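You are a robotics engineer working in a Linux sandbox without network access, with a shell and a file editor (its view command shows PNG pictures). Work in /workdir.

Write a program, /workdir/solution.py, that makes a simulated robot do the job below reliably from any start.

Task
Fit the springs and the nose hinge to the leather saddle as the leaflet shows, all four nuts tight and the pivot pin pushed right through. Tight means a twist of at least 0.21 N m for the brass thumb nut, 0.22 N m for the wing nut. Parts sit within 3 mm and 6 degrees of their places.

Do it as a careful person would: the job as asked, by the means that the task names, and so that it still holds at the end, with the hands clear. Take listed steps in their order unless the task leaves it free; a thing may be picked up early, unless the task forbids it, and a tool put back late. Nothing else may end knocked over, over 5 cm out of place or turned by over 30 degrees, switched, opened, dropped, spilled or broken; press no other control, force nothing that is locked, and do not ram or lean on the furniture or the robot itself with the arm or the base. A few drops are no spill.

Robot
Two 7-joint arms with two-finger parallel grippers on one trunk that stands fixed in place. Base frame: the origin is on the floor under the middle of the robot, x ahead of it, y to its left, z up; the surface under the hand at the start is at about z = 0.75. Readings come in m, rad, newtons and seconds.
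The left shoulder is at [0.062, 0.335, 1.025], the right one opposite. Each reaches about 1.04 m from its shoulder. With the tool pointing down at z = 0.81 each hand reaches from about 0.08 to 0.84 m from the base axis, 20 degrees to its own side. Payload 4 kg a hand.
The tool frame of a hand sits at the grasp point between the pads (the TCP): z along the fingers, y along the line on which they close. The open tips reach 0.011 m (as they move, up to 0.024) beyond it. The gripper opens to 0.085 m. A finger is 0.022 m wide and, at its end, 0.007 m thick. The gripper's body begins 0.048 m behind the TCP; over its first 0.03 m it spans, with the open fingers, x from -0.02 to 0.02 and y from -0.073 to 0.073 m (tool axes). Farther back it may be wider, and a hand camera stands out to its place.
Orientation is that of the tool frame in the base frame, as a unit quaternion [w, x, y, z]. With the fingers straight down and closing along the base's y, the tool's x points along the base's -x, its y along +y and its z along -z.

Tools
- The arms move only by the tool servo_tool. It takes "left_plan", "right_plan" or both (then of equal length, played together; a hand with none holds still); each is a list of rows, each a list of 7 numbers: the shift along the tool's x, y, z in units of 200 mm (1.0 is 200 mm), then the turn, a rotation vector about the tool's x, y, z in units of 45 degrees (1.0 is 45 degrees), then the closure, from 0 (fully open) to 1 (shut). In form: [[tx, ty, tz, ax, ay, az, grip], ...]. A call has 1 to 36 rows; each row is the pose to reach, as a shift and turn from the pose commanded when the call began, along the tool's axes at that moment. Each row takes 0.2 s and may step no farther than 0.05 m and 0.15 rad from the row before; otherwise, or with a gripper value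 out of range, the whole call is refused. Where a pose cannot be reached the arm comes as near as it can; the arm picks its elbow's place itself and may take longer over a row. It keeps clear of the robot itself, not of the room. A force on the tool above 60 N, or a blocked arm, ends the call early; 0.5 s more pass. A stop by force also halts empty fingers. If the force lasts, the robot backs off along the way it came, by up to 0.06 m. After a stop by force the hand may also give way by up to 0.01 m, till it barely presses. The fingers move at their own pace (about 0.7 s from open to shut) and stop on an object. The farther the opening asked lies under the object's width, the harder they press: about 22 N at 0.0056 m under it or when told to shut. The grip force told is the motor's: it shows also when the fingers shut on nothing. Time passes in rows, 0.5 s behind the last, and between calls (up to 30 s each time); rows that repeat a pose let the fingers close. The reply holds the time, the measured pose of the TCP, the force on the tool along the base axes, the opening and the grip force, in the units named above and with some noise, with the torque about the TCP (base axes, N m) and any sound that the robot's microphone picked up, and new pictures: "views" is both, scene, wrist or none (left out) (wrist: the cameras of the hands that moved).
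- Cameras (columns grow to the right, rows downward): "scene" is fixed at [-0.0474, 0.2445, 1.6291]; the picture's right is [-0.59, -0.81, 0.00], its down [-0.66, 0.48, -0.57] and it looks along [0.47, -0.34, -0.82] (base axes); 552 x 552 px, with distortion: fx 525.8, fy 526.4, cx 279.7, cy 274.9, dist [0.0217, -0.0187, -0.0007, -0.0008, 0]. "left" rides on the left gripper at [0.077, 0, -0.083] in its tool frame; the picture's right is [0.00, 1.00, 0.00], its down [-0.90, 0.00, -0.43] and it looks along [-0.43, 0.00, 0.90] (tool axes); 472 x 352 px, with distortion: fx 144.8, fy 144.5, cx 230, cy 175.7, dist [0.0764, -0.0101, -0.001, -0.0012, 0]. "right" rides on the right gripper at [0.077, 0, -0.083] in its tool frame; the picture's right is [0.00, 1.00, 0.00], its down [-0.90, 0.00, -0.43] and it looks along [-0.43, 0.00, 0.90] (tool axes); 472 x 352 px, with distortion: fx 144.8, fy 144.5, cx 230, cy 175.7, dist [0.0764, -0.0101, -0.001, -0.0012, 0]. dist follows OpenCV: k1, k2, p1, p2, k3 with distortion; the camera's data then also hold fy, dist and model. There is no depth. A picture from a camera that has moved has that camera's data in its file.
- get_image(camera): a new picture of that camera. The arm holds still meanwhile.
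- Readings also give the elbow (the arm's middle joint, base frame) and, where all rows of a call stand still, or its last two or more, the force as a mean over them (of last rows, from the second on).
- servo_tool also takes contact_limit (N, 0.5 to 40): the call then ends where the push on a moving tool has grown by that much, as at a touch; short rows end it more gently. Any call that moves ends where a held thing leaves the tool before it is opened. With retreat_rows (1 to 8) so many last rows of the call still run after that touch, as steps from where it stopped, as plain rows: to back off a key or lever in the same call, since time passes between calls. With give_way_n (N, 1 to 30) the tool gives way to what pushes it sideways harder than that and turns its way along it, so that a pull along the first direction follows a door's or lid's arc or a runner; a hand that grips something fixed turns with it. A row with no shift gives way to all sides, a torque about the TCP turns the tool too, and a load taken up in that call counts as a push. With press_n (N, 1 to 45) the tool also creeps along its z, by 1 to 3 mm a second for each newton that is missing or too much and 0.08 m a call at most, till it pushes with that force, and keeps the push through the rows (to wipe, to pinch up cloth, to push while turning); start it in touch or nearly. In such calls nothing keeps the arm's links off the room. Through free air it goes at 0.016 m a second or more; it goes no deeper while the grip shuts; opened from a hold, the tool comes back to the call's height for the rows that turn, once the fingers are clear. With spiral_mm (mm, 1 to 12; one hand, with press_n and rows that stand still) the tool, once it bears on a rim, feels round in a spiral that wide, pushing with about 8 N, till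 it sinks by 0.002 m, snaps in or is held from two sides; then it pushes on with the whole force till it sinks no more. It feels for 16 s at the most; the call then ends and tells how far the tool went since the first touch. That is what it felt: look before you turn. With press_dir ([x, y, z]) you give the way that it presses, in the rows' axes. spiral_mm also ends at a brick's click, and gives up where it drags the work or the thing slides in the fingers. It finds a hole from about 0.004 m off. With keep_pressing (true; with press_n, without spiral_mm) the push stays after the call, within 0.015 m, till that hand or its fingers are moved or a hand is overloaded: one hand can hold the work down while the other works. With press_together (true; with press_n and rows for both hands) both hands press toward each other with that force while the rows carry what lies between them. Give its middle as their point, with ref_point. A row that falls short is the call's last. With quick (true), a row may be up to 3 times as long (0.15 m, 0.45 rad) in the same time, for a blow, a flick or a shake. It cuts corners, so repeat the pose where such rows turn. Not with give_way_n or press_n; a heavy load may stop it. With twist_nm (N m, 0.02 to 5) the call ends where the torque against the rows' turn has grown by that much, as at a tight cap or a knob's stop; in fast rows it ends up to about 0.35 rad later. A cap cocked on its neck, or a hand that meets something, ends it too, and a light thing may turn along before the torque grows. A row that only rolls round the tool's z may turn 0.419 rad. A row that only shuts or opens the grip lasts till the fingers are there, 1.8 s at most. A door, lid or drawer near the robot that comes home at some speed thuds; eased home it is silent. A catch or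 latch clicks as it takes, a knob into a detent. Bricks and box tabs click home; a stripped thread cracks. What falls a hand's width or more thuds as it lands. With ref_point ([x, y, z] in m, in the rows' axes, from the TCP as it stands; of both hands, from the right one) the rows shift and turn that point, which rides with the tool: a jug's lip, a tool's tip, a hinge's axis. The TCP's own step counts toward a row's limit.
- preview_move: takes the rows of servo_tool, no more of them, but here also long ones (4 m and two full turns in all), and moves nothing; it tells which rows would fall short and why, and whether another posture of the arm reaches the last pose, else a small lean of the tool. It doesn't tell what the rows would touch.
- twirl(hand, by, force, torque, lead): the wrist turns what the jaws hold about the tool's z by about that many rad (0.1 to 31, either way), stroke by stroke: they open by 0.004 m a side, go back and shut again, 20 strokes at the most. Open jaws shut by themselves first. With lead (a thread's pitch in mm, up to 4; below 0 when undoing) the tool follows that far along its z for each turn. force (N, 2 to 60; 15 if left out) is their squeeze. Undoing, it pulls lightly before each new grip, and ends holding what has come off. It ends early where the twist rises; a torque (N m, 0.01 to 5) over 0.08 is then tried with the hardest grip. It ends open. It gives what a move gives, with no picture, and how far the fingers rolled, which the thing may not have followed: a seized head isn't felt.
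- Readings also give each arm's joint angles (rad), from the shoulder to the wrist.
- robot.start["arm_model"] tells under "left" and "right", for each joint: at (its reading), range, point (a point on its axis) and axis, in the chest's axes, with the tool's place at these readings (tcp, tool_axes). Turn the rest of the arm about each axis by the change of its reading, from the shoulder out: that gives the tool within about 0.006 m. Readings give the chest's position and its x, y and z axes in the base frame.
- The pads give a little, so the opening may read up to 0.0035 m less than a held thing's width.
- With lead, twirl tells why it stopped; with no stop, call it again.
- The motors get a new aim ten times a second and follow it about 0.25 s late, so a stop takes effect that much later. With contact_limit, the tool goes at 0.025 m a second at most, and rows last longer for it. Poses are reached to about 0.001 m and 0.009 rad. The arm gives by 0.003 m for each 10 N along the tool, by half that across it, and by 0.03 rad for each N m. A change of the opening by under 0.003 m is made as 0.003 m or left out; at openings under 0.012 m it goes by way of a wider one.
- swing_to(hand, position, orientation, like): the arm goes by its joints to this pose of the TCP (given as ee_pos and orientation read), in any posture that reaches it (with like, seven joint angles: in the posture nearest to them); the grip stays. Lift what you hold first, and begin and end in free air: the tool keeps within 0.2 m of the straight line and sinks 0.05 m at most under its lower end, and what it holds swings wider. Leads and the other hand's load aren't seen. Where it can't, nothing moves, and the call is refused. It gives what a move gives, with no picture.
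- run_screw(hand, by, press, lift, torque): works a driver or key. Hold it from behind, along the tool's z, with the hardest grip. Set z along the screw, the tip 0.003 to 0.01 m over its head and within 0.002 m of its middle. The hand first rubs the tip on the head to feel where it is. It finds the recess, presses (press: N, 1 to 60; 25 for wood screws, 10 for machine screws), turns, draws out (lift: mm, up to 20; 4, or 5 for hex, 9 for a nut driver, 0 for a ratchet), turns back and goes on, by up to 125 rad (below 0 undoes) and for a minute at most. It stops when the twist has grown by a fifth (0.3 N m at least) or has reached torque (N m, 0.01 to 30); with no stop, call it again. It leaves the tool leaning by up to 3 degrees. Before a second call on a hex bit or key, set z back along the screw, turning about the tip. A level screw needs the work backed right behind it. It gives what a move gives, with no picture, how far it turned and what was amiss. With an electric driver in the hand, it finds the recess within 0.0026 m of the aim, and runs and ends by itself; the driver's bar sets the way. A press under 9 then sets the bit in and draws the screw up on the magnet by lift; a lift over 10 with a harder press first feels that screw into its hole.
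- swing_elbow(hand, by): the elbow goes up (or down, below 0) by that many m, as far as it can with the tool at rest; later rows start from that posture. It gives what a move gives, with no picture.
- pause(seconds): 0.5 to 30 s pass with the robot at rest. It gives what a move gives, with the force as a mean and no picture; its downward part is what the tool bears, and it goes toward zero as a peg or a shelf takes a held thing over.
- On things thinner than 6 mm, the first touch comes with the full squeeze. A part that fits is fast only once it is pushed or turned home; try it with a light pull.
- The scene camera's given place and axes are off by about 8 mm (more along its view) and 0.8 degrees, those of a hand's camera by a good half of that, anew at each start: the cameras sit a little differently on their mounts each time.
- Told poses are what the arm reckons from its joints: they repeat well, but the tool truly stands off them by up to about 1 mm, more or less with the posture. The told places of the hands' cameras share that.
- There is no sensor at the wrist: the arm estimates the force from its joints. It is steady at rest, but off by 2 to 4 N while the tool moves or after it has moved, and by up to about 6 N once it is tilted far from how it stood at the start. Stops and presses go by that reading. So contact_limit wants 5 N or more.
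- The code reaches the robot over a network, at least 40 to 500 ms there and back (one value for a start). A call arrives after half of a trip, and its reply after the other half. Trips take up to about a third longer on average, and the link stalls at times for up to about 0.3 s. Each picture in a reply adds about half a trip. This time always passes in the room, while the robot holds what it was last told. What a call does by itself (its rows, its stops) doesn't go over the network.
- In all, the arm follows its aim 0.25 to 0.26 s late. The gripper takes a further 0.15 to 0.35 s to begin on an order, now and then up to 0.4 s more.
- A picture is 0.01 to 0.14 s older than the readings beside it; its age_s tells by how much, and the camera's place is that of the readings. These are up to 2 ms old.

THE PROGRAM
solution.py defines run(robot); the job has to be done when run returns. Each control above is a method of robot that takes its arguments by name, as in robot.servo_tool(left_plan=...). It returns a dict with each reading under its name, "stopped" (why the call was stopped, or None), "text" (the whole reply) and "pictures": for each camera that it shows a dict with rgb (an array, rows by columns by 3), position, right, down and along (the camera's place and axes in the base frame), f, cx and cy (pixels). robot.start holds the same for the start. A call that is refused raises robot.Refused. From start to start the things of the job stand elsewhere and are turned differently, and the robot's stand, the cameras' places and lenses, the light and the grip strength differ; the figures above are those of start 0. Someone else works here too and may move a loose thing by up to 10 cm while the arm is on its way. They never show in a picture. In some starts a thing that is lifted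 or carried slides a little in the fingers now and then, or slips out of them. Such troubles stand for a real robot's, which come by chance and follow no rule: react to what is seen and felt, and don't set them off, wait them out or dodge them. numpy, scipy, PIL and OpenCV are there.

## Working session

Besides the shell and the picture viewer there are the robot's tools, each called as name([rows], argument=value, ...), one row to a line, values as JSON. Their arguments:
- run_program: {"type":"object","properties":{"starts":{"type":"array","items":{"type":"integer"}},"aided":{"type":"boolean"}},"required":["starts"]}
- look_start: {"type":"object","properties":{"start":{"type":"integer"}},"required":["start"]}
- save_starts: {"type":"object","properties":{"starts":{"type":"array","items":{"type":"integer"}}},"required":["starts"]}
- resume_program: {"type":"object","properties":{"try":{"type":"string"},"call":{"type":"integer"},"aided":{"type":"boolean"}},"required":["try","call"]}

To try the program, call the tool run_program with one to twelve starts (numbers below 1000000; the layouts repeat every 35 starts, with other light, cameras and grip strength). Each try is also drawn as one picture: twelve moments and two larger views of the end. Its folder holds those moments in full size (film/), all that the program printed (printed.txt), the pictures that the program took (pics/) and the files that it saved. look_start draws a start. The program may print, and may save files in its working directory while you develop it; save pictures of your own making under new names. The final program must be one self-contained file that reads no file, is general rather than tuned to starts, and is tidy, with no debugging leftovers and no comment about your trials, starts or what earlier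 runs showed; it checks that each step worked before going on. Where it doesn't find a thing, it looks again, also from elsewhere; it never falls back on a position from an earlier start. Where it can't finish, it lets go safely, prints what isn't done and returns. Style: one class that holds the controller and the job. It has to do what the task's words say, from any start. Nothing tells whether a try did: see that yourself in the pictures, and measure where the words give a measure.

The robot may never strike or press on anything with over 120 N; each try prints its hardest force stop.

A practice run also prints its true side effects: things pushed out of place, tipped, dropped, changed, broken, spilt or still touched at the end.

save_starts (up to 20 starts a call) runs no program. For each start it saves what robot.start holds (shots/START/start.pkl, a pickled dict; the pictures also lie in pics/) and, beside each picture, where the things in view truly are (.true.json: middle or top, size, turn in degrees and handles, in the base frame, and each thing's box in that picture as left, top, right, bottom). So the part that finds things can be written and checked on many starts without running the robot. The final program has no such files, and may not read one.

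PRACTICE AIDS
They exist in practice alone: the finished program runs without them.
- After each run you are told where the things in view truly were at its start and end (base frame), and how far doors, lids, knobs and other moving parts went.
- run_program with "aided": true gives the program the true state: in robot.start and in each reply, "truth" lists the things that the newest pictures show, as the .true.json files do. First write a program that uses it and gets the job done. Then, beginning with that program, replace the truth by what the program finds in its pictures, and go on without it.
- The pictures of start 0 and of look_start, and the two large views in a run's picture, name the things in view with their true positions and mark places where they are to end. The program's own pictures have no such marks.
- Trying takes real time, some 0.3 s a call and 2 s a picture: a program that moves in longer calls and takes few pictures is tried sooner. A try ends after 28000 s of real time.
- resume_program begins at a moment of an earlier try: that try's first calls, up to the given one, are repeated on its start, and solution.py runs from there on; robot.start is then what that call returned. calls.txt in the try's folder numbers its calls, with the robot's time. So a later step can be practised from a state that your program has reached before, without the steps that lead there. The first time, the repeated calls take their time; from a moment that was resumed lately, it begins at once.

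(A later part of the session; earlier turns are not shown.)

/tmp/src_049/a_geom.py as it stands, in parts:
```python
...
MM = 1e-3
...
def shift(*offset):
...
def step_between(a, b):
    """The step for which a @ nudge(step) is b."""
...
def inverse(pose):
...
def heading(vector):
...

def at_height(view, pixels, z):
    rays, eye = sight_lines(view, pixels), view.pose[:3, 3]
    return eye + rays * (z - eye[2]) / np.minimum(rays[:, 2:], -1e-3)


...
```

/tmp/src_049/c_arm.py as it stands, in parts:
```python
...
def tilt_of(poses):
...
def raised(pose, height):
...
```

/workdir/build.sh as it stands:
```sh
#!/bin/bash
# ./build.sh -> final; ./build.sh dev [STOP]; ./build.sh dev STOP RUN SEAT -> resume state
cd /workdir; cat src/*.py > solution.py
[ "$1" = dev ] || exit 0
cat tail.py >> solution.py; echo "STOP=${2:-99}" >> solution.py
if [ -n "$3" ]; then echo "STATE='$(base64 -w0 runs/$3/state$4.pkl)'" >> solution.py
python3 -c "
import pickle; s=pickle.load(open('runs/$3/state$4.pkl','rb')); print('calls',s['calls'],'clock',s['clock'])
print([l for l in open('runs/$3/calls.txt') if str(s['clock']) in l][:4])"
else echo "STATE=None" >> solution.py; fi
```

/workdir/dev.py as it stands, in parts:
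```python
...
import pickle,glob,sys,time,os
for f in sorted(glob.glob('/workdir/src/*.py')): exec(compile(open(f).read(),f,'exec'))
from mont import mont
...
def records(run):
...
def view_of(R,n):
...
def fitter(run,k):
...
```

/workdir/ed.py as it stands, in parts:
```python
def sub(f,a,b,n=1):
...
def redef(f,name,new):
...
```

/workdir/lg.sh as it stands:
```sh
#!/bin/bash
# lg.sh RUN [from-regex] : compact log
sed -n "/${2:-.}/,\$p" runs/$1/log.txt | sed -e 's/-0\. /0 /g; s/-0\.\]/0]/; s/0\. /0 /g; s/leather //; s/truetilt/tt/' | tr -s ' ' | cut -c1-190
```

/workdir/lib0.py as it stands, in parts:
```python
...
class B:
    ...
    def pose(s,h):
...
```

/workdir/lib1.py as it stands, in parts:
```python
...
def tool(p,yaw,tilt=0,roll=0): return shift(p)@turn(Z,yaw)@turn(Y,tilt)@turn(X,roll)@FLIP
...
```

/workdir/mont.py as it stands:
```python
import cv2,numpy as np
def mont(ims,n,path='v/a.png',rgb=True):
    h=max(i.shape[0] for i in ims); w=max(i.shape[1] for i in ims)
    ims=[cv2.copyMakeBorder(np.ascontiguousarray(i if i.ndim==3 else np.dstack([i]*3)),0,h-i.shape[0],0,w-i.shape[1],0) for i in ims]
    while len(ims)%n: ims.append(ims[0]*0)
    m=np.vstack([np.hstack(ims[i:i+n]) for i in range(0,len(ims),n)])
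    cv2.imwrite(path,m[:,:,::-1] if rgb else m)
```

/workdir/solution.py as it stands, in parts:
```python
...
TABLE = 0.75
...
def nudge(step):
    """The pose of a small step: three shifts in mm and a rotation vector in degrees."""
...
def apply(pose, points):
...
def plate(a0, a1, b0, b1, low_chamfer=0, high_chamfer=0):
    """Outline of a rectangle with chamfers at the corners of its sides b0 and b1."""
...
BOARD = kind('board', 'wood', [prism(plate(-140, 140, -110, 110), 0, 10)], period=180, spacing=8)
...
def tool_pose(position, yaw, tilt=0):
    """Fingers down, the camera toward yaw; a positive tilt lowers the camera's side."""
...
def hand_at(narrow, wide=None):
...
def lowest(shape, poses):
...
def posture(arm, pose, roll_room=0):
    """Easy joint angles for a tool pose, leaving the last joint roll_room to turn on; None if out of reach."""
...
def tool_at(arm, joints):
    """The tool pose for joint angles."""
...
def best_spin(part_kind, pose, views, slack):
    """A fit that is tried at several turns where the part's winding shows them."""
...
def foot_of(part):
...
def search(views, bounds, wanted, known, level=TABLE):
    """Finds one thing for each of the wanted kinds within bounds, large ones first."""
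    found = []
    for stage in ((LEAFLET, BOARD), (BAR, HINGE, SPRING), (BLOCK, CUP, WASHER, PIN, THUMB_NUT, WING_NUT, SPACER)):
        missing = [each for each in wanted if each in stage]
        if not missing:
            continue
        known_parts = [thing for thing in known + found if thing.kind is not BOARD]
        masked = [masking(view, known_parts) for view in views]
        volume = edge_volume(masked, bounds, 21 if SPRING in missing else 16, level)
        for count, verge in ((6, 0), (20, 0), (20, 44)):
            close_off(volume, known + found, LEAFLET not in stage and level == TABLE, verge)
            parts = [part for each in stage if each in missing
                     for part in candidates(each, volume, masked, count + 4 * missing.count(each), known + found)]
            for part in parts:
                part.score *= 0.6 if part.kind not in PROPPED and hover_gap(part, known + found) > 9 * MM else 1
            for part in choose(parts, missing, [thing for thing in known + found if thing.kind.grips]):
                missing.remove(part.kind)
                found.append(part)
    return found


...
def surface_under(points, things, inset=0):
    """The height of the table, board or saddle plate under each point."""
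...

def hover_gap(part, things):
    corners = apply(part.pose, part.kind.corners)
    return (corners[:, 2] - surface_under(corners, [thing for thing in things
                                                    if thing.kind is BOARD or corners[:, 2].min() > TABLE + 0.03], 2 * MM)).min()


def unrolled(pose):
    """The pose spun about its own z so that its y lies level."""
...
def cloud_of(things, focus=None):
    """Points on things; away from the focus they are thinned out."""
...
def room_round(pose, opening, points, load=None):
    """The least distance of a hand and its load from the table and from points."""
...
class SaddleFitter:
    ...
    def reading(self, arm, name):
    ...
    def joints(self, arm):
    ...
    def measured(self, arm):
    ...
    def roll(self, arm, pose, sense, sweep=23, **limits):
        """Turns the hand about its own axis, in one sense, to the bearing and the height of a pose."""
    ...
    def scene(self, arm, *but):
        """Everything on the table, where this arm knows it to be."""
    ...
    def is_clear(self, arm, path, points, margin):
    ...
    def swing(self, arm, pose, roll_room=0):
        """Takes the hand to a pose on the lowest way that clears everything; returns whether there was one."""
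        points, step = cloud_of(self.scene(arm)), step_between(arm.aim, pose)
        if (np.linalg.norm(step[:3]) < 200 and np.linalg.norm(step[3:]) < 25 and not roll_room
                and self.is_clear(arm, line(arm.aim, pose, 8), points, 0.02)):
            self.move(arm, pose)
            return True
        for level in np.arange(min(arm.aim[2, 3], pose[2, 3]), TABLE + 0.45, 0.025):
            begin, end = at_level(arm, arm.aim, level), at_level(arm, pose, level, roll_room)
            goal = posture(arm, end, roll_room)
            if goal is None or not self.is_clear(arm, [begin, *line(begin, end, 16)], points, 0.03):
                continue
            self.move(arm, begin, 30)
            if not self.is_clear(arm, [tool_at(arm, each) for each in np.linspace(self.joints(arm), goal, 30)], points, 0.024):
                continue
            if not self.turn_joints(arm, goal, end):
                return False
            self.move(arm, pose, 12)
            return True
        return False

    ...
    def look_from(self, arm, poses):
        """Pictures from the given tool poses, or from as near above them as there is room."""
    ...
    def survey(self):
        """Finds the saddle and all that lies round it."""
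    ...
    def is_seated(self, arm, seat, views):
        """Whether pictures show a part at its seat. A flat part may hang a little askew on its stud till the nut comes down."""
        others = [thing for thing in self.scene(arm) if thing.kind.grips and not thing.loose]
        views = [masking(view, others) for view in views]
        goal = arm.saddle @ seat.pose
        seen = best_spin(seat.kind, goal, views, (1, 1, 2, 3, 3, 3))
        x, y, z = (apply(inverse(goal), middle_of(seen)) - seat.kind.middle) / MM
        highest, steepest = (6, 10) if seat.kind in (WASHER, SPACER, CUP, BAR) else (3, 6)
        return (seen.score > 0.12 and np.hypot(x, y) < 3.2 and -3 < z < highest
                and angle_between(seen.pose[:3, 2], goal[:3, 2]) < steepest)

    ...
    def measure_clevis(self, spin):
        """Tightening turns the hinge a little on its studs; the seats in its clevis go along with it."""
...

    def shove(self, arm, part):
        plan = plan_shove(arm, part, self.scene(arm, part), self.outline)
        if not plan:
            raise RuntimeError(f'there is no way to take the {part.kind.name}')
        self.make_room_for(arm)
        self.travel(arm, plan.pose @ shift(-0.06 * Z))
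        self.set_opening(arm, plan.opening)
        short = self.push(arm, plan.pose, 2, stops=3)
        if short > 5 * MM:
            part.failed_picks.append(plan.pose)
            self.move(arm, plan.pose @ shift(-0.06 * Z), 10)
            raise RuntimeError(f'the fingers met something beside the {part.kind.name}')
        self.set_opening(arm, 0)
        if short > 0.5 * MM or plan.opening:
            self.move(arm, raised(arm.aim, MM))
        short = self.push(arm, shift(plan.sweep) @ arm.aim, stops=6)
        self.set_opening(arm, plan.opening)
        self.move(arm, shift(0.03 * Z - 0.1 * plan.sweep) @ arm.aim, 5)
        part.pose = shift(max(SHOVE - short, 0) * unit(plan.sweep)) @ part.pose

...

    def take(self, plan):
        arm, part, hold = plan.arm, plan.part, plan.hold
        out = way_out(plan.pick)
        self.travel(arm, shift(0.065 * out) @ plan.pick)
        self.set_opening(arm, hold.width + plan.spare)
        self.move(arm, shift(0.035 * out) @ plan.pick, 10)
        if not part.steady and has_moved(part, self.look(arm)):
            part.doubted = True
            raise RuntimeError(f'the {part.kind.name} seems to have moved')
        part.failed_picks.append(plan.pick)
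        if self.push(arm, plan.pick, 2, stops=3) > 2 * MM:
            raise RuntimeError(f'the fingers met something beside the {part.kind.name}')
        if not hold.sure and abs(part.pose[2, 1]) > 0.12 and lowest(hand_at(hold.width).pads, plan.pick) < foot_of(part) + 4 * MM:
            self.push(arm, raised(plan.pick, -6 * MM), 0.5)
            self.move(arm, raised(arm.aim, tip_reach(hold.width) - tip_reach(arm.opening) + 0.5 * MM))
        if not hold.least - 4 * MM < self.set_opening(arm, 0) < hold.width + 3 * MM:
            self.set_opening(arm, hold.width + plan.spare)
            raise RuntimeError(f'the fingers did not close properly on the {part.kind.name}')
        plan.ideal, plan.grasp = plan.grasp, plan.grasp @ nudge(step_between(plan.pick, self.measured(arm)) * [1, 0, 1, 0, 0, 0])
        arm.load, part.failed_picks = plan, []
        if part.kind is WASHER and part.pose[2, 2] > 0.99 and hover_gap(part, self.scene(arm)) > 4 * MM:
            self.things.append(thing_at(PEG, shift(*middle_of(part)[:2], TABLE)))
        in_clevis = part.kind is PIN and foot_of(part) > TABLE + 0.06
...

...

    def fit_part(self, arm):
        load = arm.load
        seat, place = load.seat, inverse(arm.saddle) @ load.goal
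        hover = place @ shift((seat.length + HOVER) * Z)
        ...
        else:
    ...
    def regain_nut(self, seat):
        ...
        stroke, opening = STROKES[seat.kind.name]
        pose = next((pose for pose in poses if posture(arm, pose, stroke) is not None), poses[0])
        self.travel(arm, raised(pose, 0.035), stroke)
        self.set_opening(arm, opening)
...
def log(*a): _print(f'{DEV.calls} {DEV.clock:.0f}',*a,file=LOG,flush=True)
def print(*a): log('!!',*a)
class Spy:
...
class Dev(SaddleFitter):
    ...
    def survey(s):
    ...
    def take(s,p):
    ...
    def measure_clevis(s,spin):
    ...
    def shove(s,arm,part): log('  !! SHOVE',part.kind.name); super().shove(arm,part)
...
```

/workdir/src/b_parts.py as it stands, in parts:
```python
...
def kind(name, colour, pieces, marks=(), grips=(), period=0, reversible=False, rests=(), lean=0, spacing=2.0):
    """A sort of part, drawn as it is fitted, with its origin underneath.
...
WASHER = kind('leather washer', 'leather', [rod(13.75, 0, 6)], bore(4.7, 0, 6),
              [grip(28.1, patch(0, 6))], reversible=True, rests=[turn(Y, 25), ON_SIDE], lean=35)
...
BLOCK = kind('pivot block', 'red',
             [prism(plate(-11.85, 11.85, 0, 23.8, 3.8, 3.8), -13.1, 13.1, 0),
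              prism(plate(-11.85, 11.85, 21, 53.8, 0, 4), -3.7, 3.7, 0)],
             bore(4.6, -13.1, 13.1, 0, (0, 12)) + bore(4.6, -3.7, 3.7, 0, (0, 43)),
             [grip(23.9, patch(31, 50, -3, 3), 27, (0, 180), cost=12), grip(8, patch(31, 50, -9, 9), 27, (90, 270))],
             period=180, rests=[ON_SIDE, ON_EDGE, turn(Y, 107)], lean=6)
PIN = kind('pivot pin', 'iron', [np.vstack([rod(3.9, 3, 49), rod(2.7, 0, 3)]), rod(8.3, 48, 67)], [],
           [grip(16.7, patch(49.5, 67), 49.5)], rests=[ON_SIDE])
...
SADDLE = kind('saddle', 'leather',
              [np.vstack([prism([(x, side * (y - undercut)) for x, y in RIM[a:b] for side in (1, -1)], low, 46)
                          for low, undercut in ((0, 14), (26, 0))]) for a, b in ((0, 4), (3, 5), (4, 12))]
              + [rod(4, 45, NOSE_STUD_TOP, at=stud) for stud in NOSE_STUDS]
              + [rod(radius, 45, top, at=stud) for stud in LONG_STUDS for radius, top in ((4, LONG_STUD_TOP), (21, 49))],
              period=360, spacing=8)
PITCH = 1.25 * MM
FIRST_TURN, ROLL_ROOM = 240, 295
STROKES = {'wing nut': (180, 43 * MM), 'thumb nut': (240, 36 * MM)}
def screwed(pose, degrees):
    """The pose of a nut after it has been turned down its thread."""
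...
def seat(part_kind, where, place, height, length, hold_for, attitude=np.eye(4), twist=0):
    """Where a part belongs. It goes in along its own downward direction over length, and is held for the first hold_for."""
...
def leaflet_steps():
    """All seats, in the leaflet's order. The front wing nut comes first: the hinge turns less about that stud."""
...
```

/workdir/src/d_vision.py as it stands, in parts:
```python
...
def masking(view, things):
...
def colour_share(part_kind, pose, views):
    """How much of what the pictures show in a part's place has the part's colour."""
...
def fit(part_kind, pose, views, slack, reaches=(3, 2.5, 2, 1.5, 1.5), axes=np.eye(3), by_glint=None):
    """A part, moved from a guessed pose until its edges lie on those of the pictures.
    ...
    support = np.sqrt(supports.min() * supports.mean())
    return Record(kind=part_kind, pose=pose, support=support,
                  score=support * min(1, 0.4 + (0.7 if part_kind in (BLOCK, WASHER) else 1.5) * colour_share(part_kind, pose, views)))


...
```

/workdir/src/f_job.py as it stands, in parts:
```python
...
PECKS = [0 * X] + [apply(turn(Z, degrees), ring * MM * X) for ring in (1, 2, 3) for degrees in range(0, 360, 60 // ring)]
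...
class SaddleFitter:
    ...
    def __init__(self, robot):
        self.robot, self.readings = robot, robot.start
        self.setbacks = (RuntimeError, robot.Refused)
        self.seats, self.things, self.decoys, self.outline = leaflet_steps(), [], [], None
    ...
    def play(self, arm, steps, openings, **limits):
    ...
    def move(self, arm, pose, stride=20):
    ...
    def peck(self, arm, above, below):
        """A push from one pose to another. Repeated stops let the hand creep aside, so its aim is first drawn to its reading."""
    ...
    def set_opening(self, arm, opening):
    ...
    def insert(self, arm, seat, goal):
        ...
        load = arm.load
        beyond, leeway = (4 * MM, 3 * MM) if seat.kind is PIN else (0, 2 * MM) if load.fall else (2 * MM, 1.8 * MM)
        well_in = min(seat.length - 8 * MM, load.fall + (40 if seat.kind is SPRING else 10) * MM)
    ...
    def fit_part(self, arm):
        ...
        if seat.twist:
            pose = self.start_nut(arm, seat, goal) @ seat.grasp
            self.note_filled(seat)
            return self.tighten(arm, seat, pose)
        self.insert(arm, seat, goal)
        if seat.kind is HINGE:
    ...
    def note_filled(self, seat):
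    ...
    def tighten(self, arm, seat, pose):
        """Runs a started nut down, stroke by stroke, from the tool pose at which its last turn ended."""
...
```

```bash
cd /workdir && cat > e1.py <<'E'
from ed import *
redef('a','at_height','')
redef('f','start_nut','''
    def find_thread(self, arm, seat, goal):
        """Feels a held nut onto its stud: there it sinks lower than where its rim meets the stud's end."""
        load, top = arm.load, -np.inf
        beside = 3.5 * MM * load.grasp[:3, 1]
        for offset in [beside, *PECKS]:
            above, below = (goal @ shift(offset + (seat.length + each * MM) * Z) @ load.grasp for each in (4, -7))
            height = self.peck(arm, above, below)
            top = max(top, height)
            if MM < height < top - 1.2 * MM:
                return
            self.move(arm, above, 5)
        raise RuntimeError(f'the {seat.name} does not find the thread')

    def start_nut(self, arm, seat, goal):
        """Gives a nut that sits on its stud a first turn and lets go; returns the pose it then has."""
        grasp, arm.load = arm.load.grasp, None
        nut = raised(arm.aim @ inverse(grasp), -0.7 * MM)
        poses = [screwed(nut, degrees) for degrees in np.linspace(0, FIRST_TURN, 32)]
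        try:
            for half in (poses[:16], poses[16:]):
                self.play(arm, [step_between(arm.aim, pose @ grasp) for pose in half], [0] * len(half))
        finally:
            self.set_opening(arm, STROKES[seat.kind.name][1])
        seat.to_go = seat.length - 2 * MM - PITCH * FIRST_TURN / 360
        return shift(0.7 * MM * Z + seat.kind.middle[2] * (Z - goal[:3, 2])) @ poses[-1]
''')
sub('f',"""            pose = self.start_nut(arm, seat, goal) @ seat.grasp
            self.note_filled(seat)
            return self.tighten(arm, seat, pose)
""","""            self.find_thread(arm, seat, goal)
            self.note_filled(seat)
            return self.tighten(arm, seat, self.start_nut(arm, seat, goal) @ seat.grasp)
""")
sub('f',"beyond, leeway = (4 * MM, 3 * MM) if seat.kind is PIN else (0, 2 * MM) if load.fall else (2 * MM, 1.8 * MM)",
        "beyond, leeway = (4 * MM, 2 * MM) if seat.kind is PIN else (0, 2 * MM) if load.fall else (2 * MM, 1.8 * MM)")
sub('f',"self.setbacks = (RuntimeError, robot.Refused)","self.setbacks = (RuntimeError, ValueError, robot.Refused)")
sub('d',"""    return Record(kind=part_kind, pose=pose, support=support,
                  score=support * min(1, 0.4 + (0.7 if part_kind in (BLOCK, WASHER) else 1.5) * colour_share(part_kind, pose, views)))
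""","""    colouring = (0.7 if part_kind in (BLOCK, WASHER) else 1.5) * colour_share(part_kind, pose, views)
    return Record(kind=part_kind, pose=pose, support=support, score=support * min(1, 0.4 + colouring))
""")
E
python3 e1.py; ./build.sh; awk 'length>128{print FILENAME":"FNR": "$0}' src/*.py; grep -n -B3 -A3 "def in_picture" src/a_geom.py; for f in src/*.py; do echo "$f: $(head -c 3 $f | xxd -p) .. $(tail -c 4 $f | xxd -p)"; done
```

```text
src/d_vision.py:445:                                                     if thing.kind is BOARD or corners[:, 2].min() > TABLE + 0.03], 2 * MM)).min()
src/d_vision.py:481:         return best_spin(part.kind, raised(rest.pose, -gap * grounded), views, (3, 3, 0.001 if grounded else 3, 0.001, 0.001, 8))
src/f_job.py:91:         """A push from one pose to another. Repeated stops let the hand creep aside, so its aim is first drawn to its reading."""
src/f_job.py:110:             reply = self.robot.swing_to(hand=arm.side, position=pose[:3, 3].tolist(), like=np.radians(joints * arm.signs).tolist(),
src/f_job.py:205:         return self.look_from(arm, [arm.saddle @ tool_pose([x * MM, y * MM * side, 0.225], (yaw + spin) * side) @ shift(-0.077 * X)
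src/f_job.py:415:         if not hold.sure and abs(part.pose[2, 1]) > 0.12 and lowest(hand_at(hold.width).pads, plan.pick) < foot_of(part) + 4 * MM:
src/f_job.py:421:         plan.ideal, plan.grasp = plan.grasp, plan.grasp @ nudge(step_between(plan.pick, self.measured(arm)) * [1, 0, 1, 0, 0, 0])
197-    return unit(np.c_[flat, np.ones(len(flat))] @ view.pose[:3, :3].T)
198-
199-
200:def in_picture(view, pixels, margin=3):
201-    return ((pixels > margin) & (pixels < np.array(view.smooth.shape[1::-1]) - 1 - margin)).all(-1)
202-
203-
src/a_geom.py:  .. 
src/b_parts.py:  .. 
src/c_arm.py:  .. 
src/d_vision.py:  .. 
src/e_plan.py:  .. 
src/f_job.py:  .. bash: xxd: command not found
bash: xxd: command not found
bash: xxd: command not found
bash: xxd: command not found
bash: xxd: command not found
bash: xxd: command not found
bash: xxd: command not found
bash: xxd: command not found
bash: xxd: command not found
bash: xxd: command not found
bash: xxd: command not found
bash: xxd: command not found
```

```bash
cd /workdir && cat > e1.py <<'E'
from ed import *
redef('d','hover_gap','''
def hover_gap(part, things):
    """How high a part would hang over the table, a board or the saddle's plate."""
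    corners = apply(part.pose, part.kind.corners)
    below = [thing for thing in things if thing.kind is BOARD or corners[:, 2].min() > TABLE + 0.03]
    return (corners[:, 2] - surface_under(corners, below, 2 * MM)).min()
''')
sub('d',"""        return best_spin(part.kind, raised(rest.pose, -gap * grounded), views, (3, 3, 0.001 if grounded else 3, 0.001, 0.001, 8))
""","""        slack = 3, 3, 0.001 if grounded else 3, 0.001, 0.001, 8
        return best_spin(part.kind, raised(rest.pose, -gap * grounded), views, slack)
""")
sub('f','''"""A push from one pose to another. Repeated stops let the hand creep aside, so its aim is first drawn to its reading."""''',
 '''"""A push from one pose to another. Stops let the hand creep aside, so its aim is first drawn to its reading."""''')
sub('f',"""        try:
            reply = self.robot.swing_to(hand=arm.side, position=pose[:3, 3].tolist(), like=np.radians(joints * arm.signs).tolist(),
                                        orientation=np.roll(Rotation.from_matrix(pose[:3, :3]).as_quat(), 1).tolist())
""","""        orientation = np.roll(Rotation.from_matrix(pose[:3, :3]).as_quat(), 1)
        try:
            reply = self.robot.swing_to(hand=arm.side, position=pose[:3, 3].tolist(), orientation=orientation.tolist(),
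                                        like=np.radians(joints * arm.signs).tolist())
""")
sub('f',"""        return self.look_from(arm, [arm.saddle @ tool_pose([x * MM, y * MM * side, 0.225], (yaw + spin) * side) @ shift(-0.077 * X)
                                    for x, y, yaw in stations])
""","""        eyes = [tool_pose([x * MM, y * MM * side, 0.225], (yaw + spin) * side) for x, y, yaw in stations]
        return self.look_from(arm, [arm.saddle @ eye @ shift(-0.077 * X) for eye in eyes])
""")
sub('f',"""        if not hold.sure and abs(part.pose[2, 1]) > 0.12 and lowest(hand_at(hold.width).pads, plan.pick) < foot_of(part) + 4 * MM:
""","""        rolled = not hold.sure and abs(part.pose[2, 1]) > 0.12
        if rolled and lowest(hand_at(hold.width).pads, plan.pick) < foot_of(part) + 4 * MM:
""")
sub('f',"""        plan.ideal, plan.grasp = plan.grasp, plan.grasp @ nudge(step_between(plan.pick, self.measured(arm)) * [1, 0, 1, 0, 0, 0])
""","""        miss = step_between(plan.pick, self.measured(arm)) * [1, 0, 1, 0, 0, 0]
        plan.ideal, plan.grasp = plan.grasp, plan.grasp @ nudge(miss)
""")
sub('f',"""    def take(self, plan):
""","""    def take(self, plan):
        \"\"\"Grips a part and lifts it. To get under the low wing of a rolled nut, the fingertips first feel for the ground.\"\"\"
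""")
sub('f',"""    def fit_part(self, arm):
""","""    def fit_part(self, arm):
        \"\"\"Brings the held part over its seat, measures both again, puts it in and checks the outcome.\"\"\"
""")
sub('f',"""    def shove(self, arm, part):
""","""    def shove(self, arm, part):
        \"\"\"Pushes or tugs a part a little way over the table.\"\"\"
""")
import glob
for f in sorted(glob.glob('/workdir/src/*.py')):
    s=open(f).read().strip('\n')+'\n'
    open(f,'w').write(s if 'a_geom' in f else '\n\n'+s)
E
python3 e1.py; ./build.sh; awk 'length>128' solution.py; grep -n -B3 -A2 '^# ---' solution.py | grep -vE '^--$' | head -70 | cut -c1-60 | awk 'NR%6==2||NR%6==3||NR%6==4' | tr '\n' '|' ; python3 -c "
import re; s=open('/workdir/solution.py').read(); print(len(re.findall(r'\n\n\n\n',s)), [m for m in re.findall(r'[^\n]\n\n?(?:def|class|# ---)[^\n]{0,20}',s)])"
```

```text
20-|21-|22:# -------------------------------------------------------|76-|77-|78:# -------------------------------------------------------|177-|178-|179:# ------------------------------------------------------|207-|208-|209:# ------------------------------------------------------|357-|358-|359:# ------------------------------------------------------|525-|526-|527:# ------------------------------------------------------|593-|594-|595:# ------------------------------------------------------|695-|696-|697:# ------------------------------------------------------|792-|793-|794:# ------------------------------------------------------|1044-|1045-|1046:# -----------------------------------------------------|1355-|1356-|1357:# -----------------------------------------------------|0 ['s\n\ndef shift(*offset):', 's\n\ndef prism(outline, low,', 's\n\ndef project(view, point', 'e\ndef hand_shape(narrow, ', 's\n\ndef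 colour_classes(rgb,', 'e\n\ndef rough_saddle(views)', 's\n\ndef inner_points(part_k']
```

```bash
cd /workdir && ./build.sh dev 9 050_start169 5 && cat >> solution.py <<'E'
_tn=Dev.turn_nut; _ins=Dev.insert; DEV.n=0; DEV.p=0
def tn(s,arm,seat,pose):
    DEV.n+=1
    if DEV.n in (3,16): raise RuntimeError('forced interruption')
    return _tn(s,arm,seat,pose)
def ins(s,arm,seat,goal):
    if seat.kind is PIN and not DEV.p:
        DEV.p=1; load=arm.load
        s.peck(arm,goal@shift(.07*Z)@load.grasp,goal@shift(.008*Z)@load.grasp); return
    return _ins(s,arm,seat,goal)
Dev.turn_nut=tn; Dev.insert=ins
E
```

```text
calls 202 clock 456.7
['201 456.7 s servo_tool\n']
```

resume_program(try="050_start169", call=201, aided=true)

```text
start 169: the program ran to its end; ended at 1173 s after 328 calls; force stops 0; side effects: none; picture: runs/051_start169/film.png
truly, at the start (base frame, m): coil spring middle [0.632, 0.103, 0.794], turned -35.0 degrees; spring cup middle [0.547, 0.166, 0.767], turned 32.0 degrees; thick leather washer middle [0.48, 0.152, 0.77], turned -92.0 degrees; coil spring middle [0.789, 0.19, 0.784], turned 60.0 degrees; spring cup middle [0.527, 0.358, 0.757], turned -12.0 degrees; thick leather washer middle [0.478, 0.087, 0.77], turned -92.0 degrees; spring cross bar middle [0.563, -0.586, 0.772], turned -68.0 degrees; thick leather washer middle [0.415, 0.154, 0.77], turned -92.0 degrees; hinge spacer middle [0.451, 0.353, 0.755], turned -179.0 degrees; thick leather washer middle [0.413, 0.089, 0.77], turned -92.0 degrees; hinge spacer middle [0.437, 0.255, 0.765], turned 45.0 degrees; nose hinge middle [0.448, -0.503, 0.774], turned 32.0 degrees; pivot block middle [0.757, -0.358, 0.777], turned -105.0 degrees; pivot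 pin middle [0.625, -0.371, 0.78], turned -90.0 degrees; brass thumb nut middle [0.617, 0.225, 0.767], turned -92.0 degrees; brass thumb nut middle [0.549, 0.227, 0.767], turned -92.0 degrees
truly, at the end (base frame, m): coil spring middle [0.613, 0.139, 0.794], turned -34.0 degrees; coil spring middle [0.789, 0.19, 0.784], turned 60.0 degrees; spring cup middle [0.527, 0.358, 0.757], turned -12.0 degrees; thick leather washer middle [0.548, -0.059, 0.799], turned -137.0 degrees; spring cross bar middle [0.563, -0.586, 0.772], turned -68.0 degrees; thick leather washer middle [0.395, 0.187, 0.77], turned -91.0 degrees; thick leather washer middle [0.495, -0.076, 0.799], turned 20.0 degrees; nose hinge middle [0.496, -0.076, 0.827], turned -72.0 degrees; pivot block middle [0.443, -0.093, 0.844], turned 108.0 degrees; pivot pin middle [0.447, -0.106, 0.829], turned -72.0 degrees; brass thumb nut middle [0.596, 0.261, 0.767], turned -91.0 degrees; wing nut middle [0.548, -0.058, 0.828], turned -168.0 degrees; wing nut middle [0.495, -0.077, 0.828], turned -126.0 degrees; leather saddle middle [0.553, -0.057, 0.824], turned -71.0 degrees; rib board middle [0.525, -0.415, 0.765], turned -90.0 degrees; peg board middle [0.495, 0.191, 0.76], turned -91.0 degrees
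```

```bash
cd /workdir && ./lg.sh 051_start169 | awk '/push peck/{printf "%s ", $6; next} {print}' | cut -c1-220
```

```text
2 0 survey 19 [array([ 605.6, -118.6]), array([ 604.7, -121.4])] real 354
2 0 SEAT 5 wing nut on the front nose stud real 354
13 474 pinpoint wing nut 0.38 [ 454.3 -364.8 767.6] tilt 90 roll -17 err[-0.7 -0.8 -0.4] tt 90 pic 5
13 474 plan wing nut right down [ 483.7 -347.3 763.8] 27 tilt 0/63 cost 43 spare 14 fall 0 w38
18 488 push take short -0.2 calls 1 [ 2.2 -1.4 1.5]
20 493 push take short 3.1 calls 2 [ 2.5 -1.6 2.5]
23 497 held 37.5 31.5
31 514 push put_down short 8.6 calls 2 [ 3.1 -1.9 0.9]
43 535 pinpoint wing nut 0.39 [ 483.2 -342.8 770.5] tilt 0 roll -0 err[-0.8 -0.8 -0.5] tt 0 pic 10
43 535 plan wing nut right seat tilt 0/0 cost -1 spare 14 fall 0 w16
48 545 push take short -0.3 calls 1 [ 0.8 -0.7 1.1]
50 549 held 16.7 31.8
54 561 inhand [-0.3 0.5 0.3 2.6] pic 12
54 561 saddle [-0.5 0.1 0 ]
7.2 4.7 76 608 !! wing nut on the front nose stud: forced interruption.
87 624 saddle [ 0.2 -0.2 0.2]
90 639 push regain_nut short -0.1 calls 1 [ 1. -3.6 0.8]
126 734 stop servo_tool stopped in row 30 (right hand): the torque grew by the amount asked; the commanded pose is now the measured one
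127 736 wrench True 1 0.74
129 739 SEAT 6 wing nut on the rear nose stud real 747
140 754 pinpoint wing nut 0.50 [ 353.2 -351.4 758.3] tilt 90 roll -0 err[-0.8 -0.4 0.3] tt 90 pic 18
140 754 plan wing nut right down [ 423.7 -347.3 763.8] 27 tilt 0/63 cost 49 spare 14 fall 0 w38
145 771 push take short -0.3 calls 1 [ 1.6 -2. 1.8]
148 777 held 38.3 32.2
156 792 push put_down short 9.2 calls 2 [ 1.2 -1.3 -0.1]
168 813 pinpoint wing nut 0.40 [ 424.5 -343.8 770.5] tilt 0 roll 0 err[-0.5 -0.8 -0.5] tt 0 pic 23
168 813 plan wing nut right seat tilt 0/0 cost -6 spare 14 fall 0 w16
173 824 push take short 0.4 calls 1 [ 1.7 -1.6 0.7]
175 827 held 16.7 31.7
179 840 inhand [0 0.4 0.3 2.2] pic 25
179 840 saddle [-0.5 0.5 0 ]
7.0 4.7 205 896 !! wing nut on the rear nose stud: forced interruption.
216 910 saddle [-0.2 -0.5 0 ]
221 929 push regain_nut short 0.1 calls 1 [ 3.4 -2.7 1.6]
253 1020 stop servo_tool stopped in row 28 (right hand): the torque grew by the amount asked; the commanded pose is now the measured one
257 1025 wrench True 4 0.6
259 1028 SEAT 7 pivot block in the clevis real 1107
271 1048 saddle [17.4 87.8 19. ]
271 1048 clevis [-188.5 0.6] -0.9
280 1060 pinpoint pivot block 0.44 [ 756.1 -359.2 776.9] tilt 0 roll 0 err[-0.9 -1.2 -0.1] tt 0 pic 35
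280 1060 plan pivot block right seat tilt 0/0 cost -13 spare 14 fall 0 w8
285 1078 push take short -0.0 calls 1 [ 2.5 -1.6 2. ]
287 1081 held 8.1 31.7
291 1094 inhand [-0.6 0.8 -0.3 0.4] pic 37
291 1094 saddle [-0.3 -0.7 -0.2]
2.0 298 1112 fit is_seated 0.50 [ 0.2 -1.1 -0.4 -1.7 -0.1 0.6] pic 38
298 1112 SEAT 8 pivot pin through the clevis real 1200
309 1128 pinpoint pivot pin 0.44 [ 623.3 -371.9 779.8] tilt 90 roll -0 err[-0.7 -0.9 -0.2] tt 6 pic 41
309 1128 plan pivot pin right seat tilt 0/15 cost 3 spare 14 fall 0 w17
314 1144 push take short -0.3 calls 1 [ 0.7 -2.1 2. ]
316 1147 held 16.7 32.2
320 1153 inhand [ 0.6 -0.2 0.5 0.6] pic 43
320 1153 saddle [ 0.4 0.4 0 ]
0.2 327 1172 fit is_seated 0.22 [ 0.3 -2.6 0.4 2.2 0 0.8] pic 44
327 1172 !! Giving up: dev stop.
328 1173 !! Not done: spring on the right long stud, spring on the left long stud, spring cup on the right long stud, spring cup on the left long stud, washer on the right long stud, leather
328 1173 END real 1266
```

View /workdir/runs/051_start169/film.png

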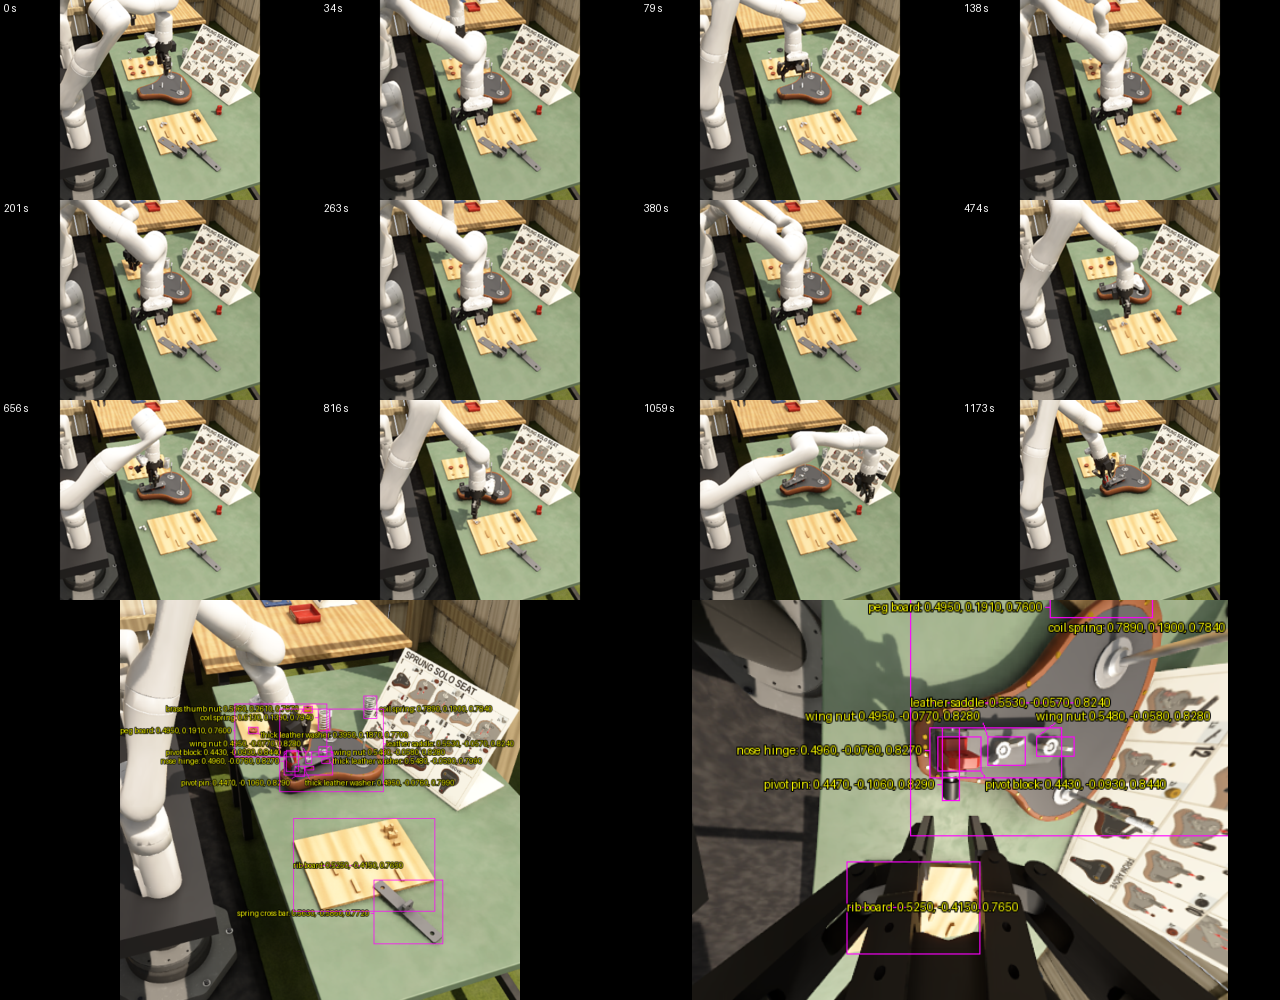

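```bash
cd /workdir; sed -n '456,476p' runs/051_start169/calls.txt | tr '\n' ';'; cat > /tmp/a3.py <<'E'
exec(open('/workdir/dev.py').read())
R=records('051_start169'); V=[r for r in R if r.tag=='view' and 26<=r.n<=33]
ims=[]
for r in V:
    print(r.n,r.call,r.side,(r.tool[:3,3]*1e3).round(),tilt_of(r.tool).round(),heading(r.tool[:,0]).round(),[(t['name'][:9],t['centre'][:2],t.get('yaw')) for t in r.truth if t['name'] in('nose hinge','peg board')])
    im=cv2.resize(r.picture['rgb'],(330,246)); cv2.putText(im,str(r.n),(2,14),0,.5,(255,255,0)); ims.append(im)
mont(ims,4)
E
python3 /tmp/a3.py; ls runs/051_start169 runs/051_start169/film
```

```text
456 1022.5 s servo_tool;457 1023.7 s servo_tool;458 1025.0 s servo_tool;459 1026.2 s servo_tool;460 1027.6 s servo_tool;461 1028.5 s servo_tool;462 1038.0 s swing_to;463 1040.0 s servo_tool;464 1040.1 s get_image;465 1042.2 s servo_tool;466 1043.1 s servo_tool;467 1043.2 s get_image;468 1045.0 s servo_tool;469 1045.8 s servo_tool;470 1046.0 s get_image;471 1047.8 s servo_tool;472 1048.0 s get_image;473 1052.3 s swing_to;474 1053.9 s servo_tool;475 1054.0 s get_image;476 1056.2 s servo_tool;26 210 right [ 478. -208.  928.] 0.0 24.0 [('nose hing', [0.471, -0.121], -91.0)]
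27 213 right [429. -98. 928.] 0.0 24.0 [('nose hing', [0.471, -0.121], -91.0)]
28 216 right [ 526. -121.  928.] 0.0 24.0 [('nose hing', [0.471, -0.121], -91.0)]
29 263 right [ 377. -213.  944.] 0.0 31.0 [('nose hing', [0.496, -0.076], -72.0)]
30 266 right [ 317. -110.  944.] 0.0 31.0 [('nose hing', [0.496, -0.076], -72.0)]
31 269 right [ 416. -122.  944.] 0.0 30.0 [('nose hing', [0.496, -0.076], -72.0)]
32 271 right [ 415. -121. 1020.] 0.0 30.0 [('nose hing', [0.496, -0.076], -72.0)]
33 274 right [ 674. -416.  876.] 0.0 -2.0 [('nose hing', [0.496, -0.076], -72.0)]
runs/051_start169:
calls.txt
film
film.png
log.txt
pics
printed.txt
solution.py
state5.pkl
state6.pkl
state7.pkl
state8.pkl
state9.pkl
views00.pkl

runs/051_start169/film:
00_0s.png
01_34s.png
02_79s.png
03_138s.png
04_201s.png
05_263s.png
06_380s.png
07_474s.png
08_656s.png
09_816s.png
10_1059s.png
11_1173s.png
```

View /workdir/v/a.png

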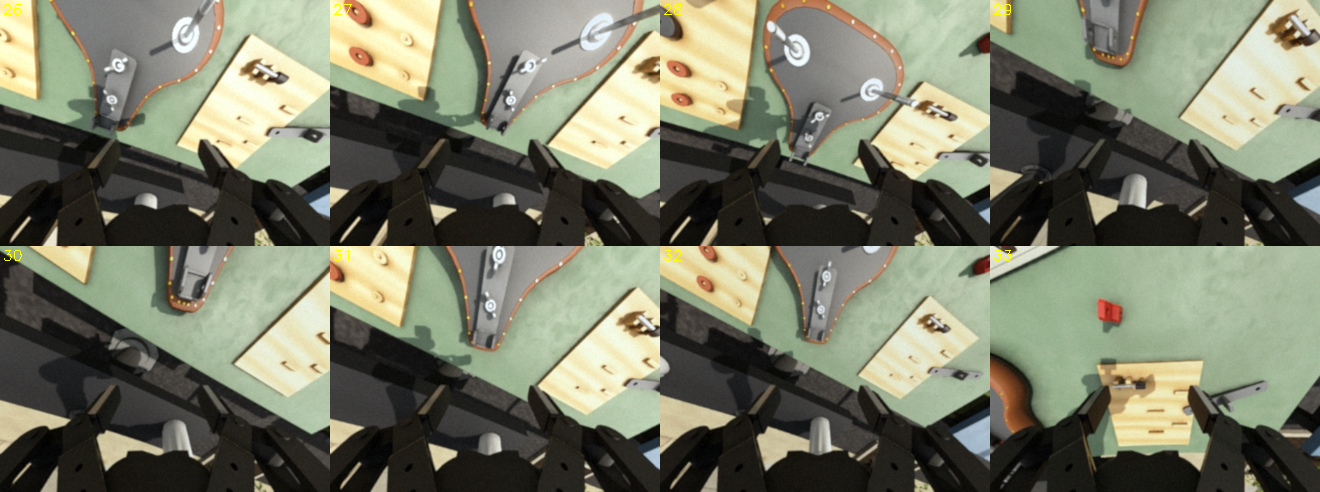

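```bash
cd /workdir && ./build.sh dev 9 051_start169 7 && cat >> solution.py <<'E'
def run(robot):
    s=Dev(Spy(robot)); s.survey(); arm=s.arms[1]; arm.aim=s.measured(arm)
    log('joints',s.joints(arm),arm.aim[:3,3]*1e3)
    _tj=Dev.turn_joints
    def tj(s,arm,joints,pose,splits=3):
        a=s.joints(arm); log('from',a,'to',joints); P=cloud_of(s.scene(arm))
        for j in np.linspace(a,joints,16): T=tool_at(arm,j); log('   ',T[:3,3]*1e3,round(tilt_of(T)),round(heading(T[:,0])),round(room_round(T,.085,P)*1e3))
        r=_tj(s,arm,joints,pose,splits); log('got',s.joints(arm)); return r
    Dev.turn_joints=tj
    s.measure_clevis(0)
E
```

```text
calls 259 clock 1027.6
['460 1027.6 s servo_tool\n']
```

resume_program(try="051_start169", call=460, aided=true)

```text
start 169: the program ran to its end; ended at 1046 s after 12 calls; force stops 0; side effects: none; picture: runs/052_start169/film.png
truly, at the start (base frame, m): coil spring middle [0.632, 0.103, 0.794], turned -35.0 degrees; spring cup middle [0.547, 0.166, 0.767], turned 32.0 degrees; thick leather washer middle [0.48, 0.152, 0.77], turned -92.0 degrees; coil spring middle [0.789, 0.19, 0.784], turned 60.0 degrees; spring cup middle [0.527, 0.358, 0.757], turned -12.0 degrees; thick leather washer middle [0.478, 0.087, 0.77], turned -92.0 degrees; spring cross bar middle [0.563, -0.586, 0.772], turned -68.0 degrees; thick leather washer middle [0.415, 0.154, 0.77], turned -92.0 degrees; hinge spacer middle [0.451, 0.353, 0.755], turned -179.0 degrees; thick leather washer middle [0.413, 0.089, 0.77], turned -92.0 degrees; hinge spacer middle [0.437, 0.255, 0.765], turned 45.0 degrees; nose hinge middle [0.448, -0.503, 0.774], turned 32.0 degrees; pivot block middle [0.757, -0.358, 0.777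], turned -105.0 degrees; pivot pin middle [0.625, -0.371, 0.78], turned -90.0 degrees; brass thumb nut middle [0.617, 0.225, 0.767], turned -92.0 degrees; brass thumb nut middle [0.549, 0.227, 0.767], turned -92.0 degrees
truly, at the end (base frame, m): coil spring middle [0.632, 0.103, 0.794], turned -35.0 degrees; thick leather washer middle [0.48, 0.152, 0.77], turned -92.0 degrees; coil spring middle [0.789, 0.19, 0.784], turned 60.0 degrees; spring cup middle [0.527, 0.358, 0.757], turned -12.0 degrees; thick leather washer middle [0.526, -0.121, 0.799], turned -156.0 degrees; spring cross bar middle [0.563, -0.586, 0.772], turned -68.0 degrees; thick leather washer middle [0.415, 0.154, 0.77], turned -92.0 degrees; thick leather washer middle [0.47, -0.12, 0.799], turned 1.0 degrees; nose hinge middle [0.471, -0.121, 0.827], turned -91.0 degrees; pivot block middle [0.757, -0.358, 0.777], turned -105.0 degrees; pivot pin middle [0.624, -0.371, 0.78], turned -90.0 degrees; brass thumb nut middle [0.617, 0.225, 0.767], turned -92.0 degrees; wing nut middle [0.526, -0.121, 0.828], turned 173.0 degrees; wing nut middle [0.47, -0.121, 0.828], turned -145.0 degrees; leather saddle middle [0.532, -0.121, 0.824], turned -90.0 degrees; peg board middle [0.515, 0.156, 0.76], turned -92.0 degrees
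```

```bash
cd /workdir && ./lg.sh 052_start169
```

```text
2 0 survey 17 [array([ 604.6, -118.7]), array([ 603.6, -121.5])] real 695
2 0 joints [ -9.3 54.6 66.6 86.2 128.8 -73.3 98.4] [ 525.7 -120.8 879.5]
3 1029 from [ -9.5 52.6 67.6 84.2 130.9 -76. 96.9] to [-10.8 13.7 37.5 114.4 -10.1 55.1 1.2]
3 1029 [ 533.7 -115.3 895.6] 0 145 38
3 1029 [ 593.9 -113.1 908.1] 13 154 10
3 1029 [ 646. -105.2 934.3] 26 165 47
3 1029 [685.5 -90.3 969.6] 37 178 50
3 1029 [ 709.5 -68.5 1008.1] 47 -163 50
3 1029 [ 716.7 -41.4 1044. ] 54 -137 50
3 1029 [ 707.7 -12.2 1071.8] 60 -107 50
3 1029 [ 684.5 15.1 1087.8] 63 -83 50
3 1029 [ 650.4 36.1 1090 ] 62 -65 50
3 1029 [ 609. 46.4 1078.8] 59 -50 50
3 1029 [ 564.2 42.4 1056.4] 54 -37 50
3 1029 [ 519.3 21.9 1026.9] 46 -24 50
3 1029 [477. -15.9 995.5] 36 -10 50
3 1029 [439. -69.8 967.9] 25 5 50
3 1029 [ 405.9 -137.1 949.5] 13 19 50
3 1029 [ 377.2 -213.4 944.4] 0 30 50
4 1038 got [ -8.9 14.6 35. 113.3 -10.1 55.3 0.8]
12 1046 saddle [ 0.2 0 0.1]
12 1046 clevis [-188.3 0.3] -0.6
```

```bash
cd /workdir && cat > /tmp/a4.py <<'E'
exec(open('/workdir/dev.py').read())
F,R=fitter('051_start169',7); arm=F.arms[1]
b=np.array([-10.8,13.7,37.5,114.4,-10.1,55.1,1.2]); P=cloud_of(F.scene(arm)); PF=np.vstack([apply(arm.saddle,SADDLE.body.skin),apply(arm.saddle,SADDLE.corners)])
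for a in (np.array([-9.3,54.6,66.6,86.2,128.8,-73.3,98.4]),np.array([-9.5,52.6,67.6,84.2,130.9,-76.,96.9])):
    print(tool_at(arm,a)[:3,3]*1e3)
    print(' 30:',[round(room_round(tool_at(arm,j),.043,P)*1e3) for j in np.linspace(a,b,30)][:8])
    print('120:',[round(room_round(tool_at(arm,j),.043,PF)*1e3) for j in np.linspace(a,b,120)][:28])
print(arm.aim[:3,3]*1e3, arm.opening)
E
python3 /tmp/a4.py; sed -n '460,464p' runs/052_start169/calls.txt; grep -c . runs/052_start169/calls.txt
```

```text
[ 533.07 -114.75  869.71]
 30: [9, 14, 16, 18, 32, 50, 50, 50]
120: [20, 21, 21, 21, 21, 21, 19, 18, 17, 15, 14, 13, 16, 18, 20, 25, 30, 35, 40, 46, 50, 50, 50, 50, 50, 50, 50, 50]
[ 533.88 -115.36  895.63]
 30: [35, 34, 27, 29, 46, 50, 50, 50]
120: [45, 44, 42, 40, 38, 36, 35, 31, 28, 25, 22, 24, 27, 33, 35, 38, 44, 50, 50, 50, 50, 50, 50, 50, 50, 50, 50, 50]
[ 525.5 -120.4  879.6] 0.043000000000000003
460 1027.6 s servo_tool
461 1027.7 s get_image
462 1028.0 s get_image
463 1029.0 s servo_tool
464 1037.8 s swing_to
472
```

```bash
cd /workdir && cat > /tmp/a5.py <<'E'
exec(open('/workdir/dev.py').read())
for run in ['051_start169']+[d.split('/')[-1] for d in sorted(glob.glob('/workdir/runs/050_*'))]:
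    R=records(run); r=[r for r in R if r.tag=='is_seated' and r.kind=='pivot pin'][-1]; v=view_of(R,r.pics[-1])
    st=pickle.load(open(f'/workdir/runs/{run}/state9.pkl','rb')); S=leaflet_steps()
    v=masking(v,[Record(kind=s.kind,pose=v.saddle@p) for s,p in list(zip(S,st['seats']))[:8]])
    out=[]
    for lift in (0,3,6,9,12):
        f=fit(PIN,r.guess@shift(lift*MM*Z),[v],(1,1,2,3,3,3)); out.append(f"{f.score:.2f}@{step_between(r.guess@shift(PIN.middle),f.pose@shift(PIN.middle))[2]:.1f}")
    print(run,*out); del R
E
python3 /tmp/a5.py
```

```text
051_start169 0.22@0.4 0.15@3.4 0.32@7.8 0.33@9.2 0.06@12.8
050_start140 0.39@-0.1 0.35@2.7 0.05@6.8 0.12@9.9 0.05@12.1
050_start141 0.43@0.1 0.43@1.7 0.09@6.8 0.08@9.6 0.04@11.9
050_start145 0.34@0.7 0.36@2.4 0.04@6.7 0.08@9.5 0.03@12.4
050_start148 0.40@0.9 0.38@1.7 0.04@6.7 0.09@9.8 0.04@12.4
050_start150 0.52@0.6 0.47@1.0 0.14@6.5 0.15@8.6 0.16@11.8
050_start154 0.40@0.7 0.35@2.3 0.10@5.0 0.11@10.2 0.06@12.0
050_start159 0.36@-0.0 0.38@1.6 0.05@6.5 0.10@9.6 0.04@12.1
050_start162 0.42@-0.7 0.38@2.3 0.21@3.9 0.08@9.3 0.11@12.1
050_start163 0.36@0.7 0.35@2.5 0.14@5.0 0.07@9.7 0.11@11.5
050_start169 0.34@0.3 0.34@2.5 0.06@6.9 0.11@9.9 0.07@12.0
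050_start171 0.41@-0.3 0.37@1.3 0.09@5.7 0.13@9.5 0.08@12.5
050_start174 0.36@0.5 0.32@2.0 0.15@6.0 0.10@10.1 0.08@12.2
```

```bash
cd /workdir && cat > e1.py <<'E'
from ed import *
sub('f',"""        seen = best_spin(seat.kind, goal, views, (1, 1, 2, 3, 3, 3))
""","""        seen = max((best_spin(seat.kind, goal @ shift(short * MM * Z), views, (1, 1, 2, 3, 3, 3))
                    for short in ((0, 6, 9, 12) if seat.kind is PIN else [0])), key=score_of)
""")
sub('f',"""            if not self.is_clear(arm, [tool_at(arm, each) for each in np.linspace(self.joints(arm), goal, 30)], points, 0.024):
                continue
""","""            path = [tool_at(arm, each) for each in np.linspace(self.joints(arm), goal, 40)]
            wrist_flips = goal[5] * self.joints(arm)[5] < 0
            if not self.is_clear(arm, path, points, 0.045 if wrist_flips else 0.024):
                continue
""")
sub('f',"""        pose = next((pose for pose in poses if posture(arm, pose, stroke) is not None), poses[0])
""","""        pose = min(poses, key=lambda pose: np.inf if (joints := posture(arm, pose, stroke)) is None else abs(joints[4]))
""")
E
python3 e1.py; ./build.sh dev 9 050_start169 5 && cat >> solution.py <<'E'
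_tn=Dev.turn_nut; _ins=Dev.insert; DEV.n=0; DEV.p=0
def tn(s,arm,seat,pose):
    DEV.n+=1
    if DEV.n in (3,16): raise RuntimeError('forced interruption')
    return _tn(s,arm,seat,pose)
def ins(s,arm,seat,goal):
    if seat.kind is PIN and not DEV.p:
        DEV.p=1; load=arm.load
        s.peck(arm,goal@shift(.07*Z)@load.grasp,goal@shift(.008*Z)@load.grasp); return
    return _ins(s,arm,seat,goal)
_tj=Dev.turn_joints
def tj(s,arm,joints,pose,splits=3):
    if abs(joints[4])>70 or abs(s.joints(arm)[4])>70: log('  flip',s.joints(arm),joints)
    return _tj(s,arm,joints,pose,splits)
Dev.turn_nut=tn; Dev.insert=ins; Dev.turn_joints=tj
E
```

```text
calls 202 clock 456.7
['201 456.7 s servo_tool\n']
```

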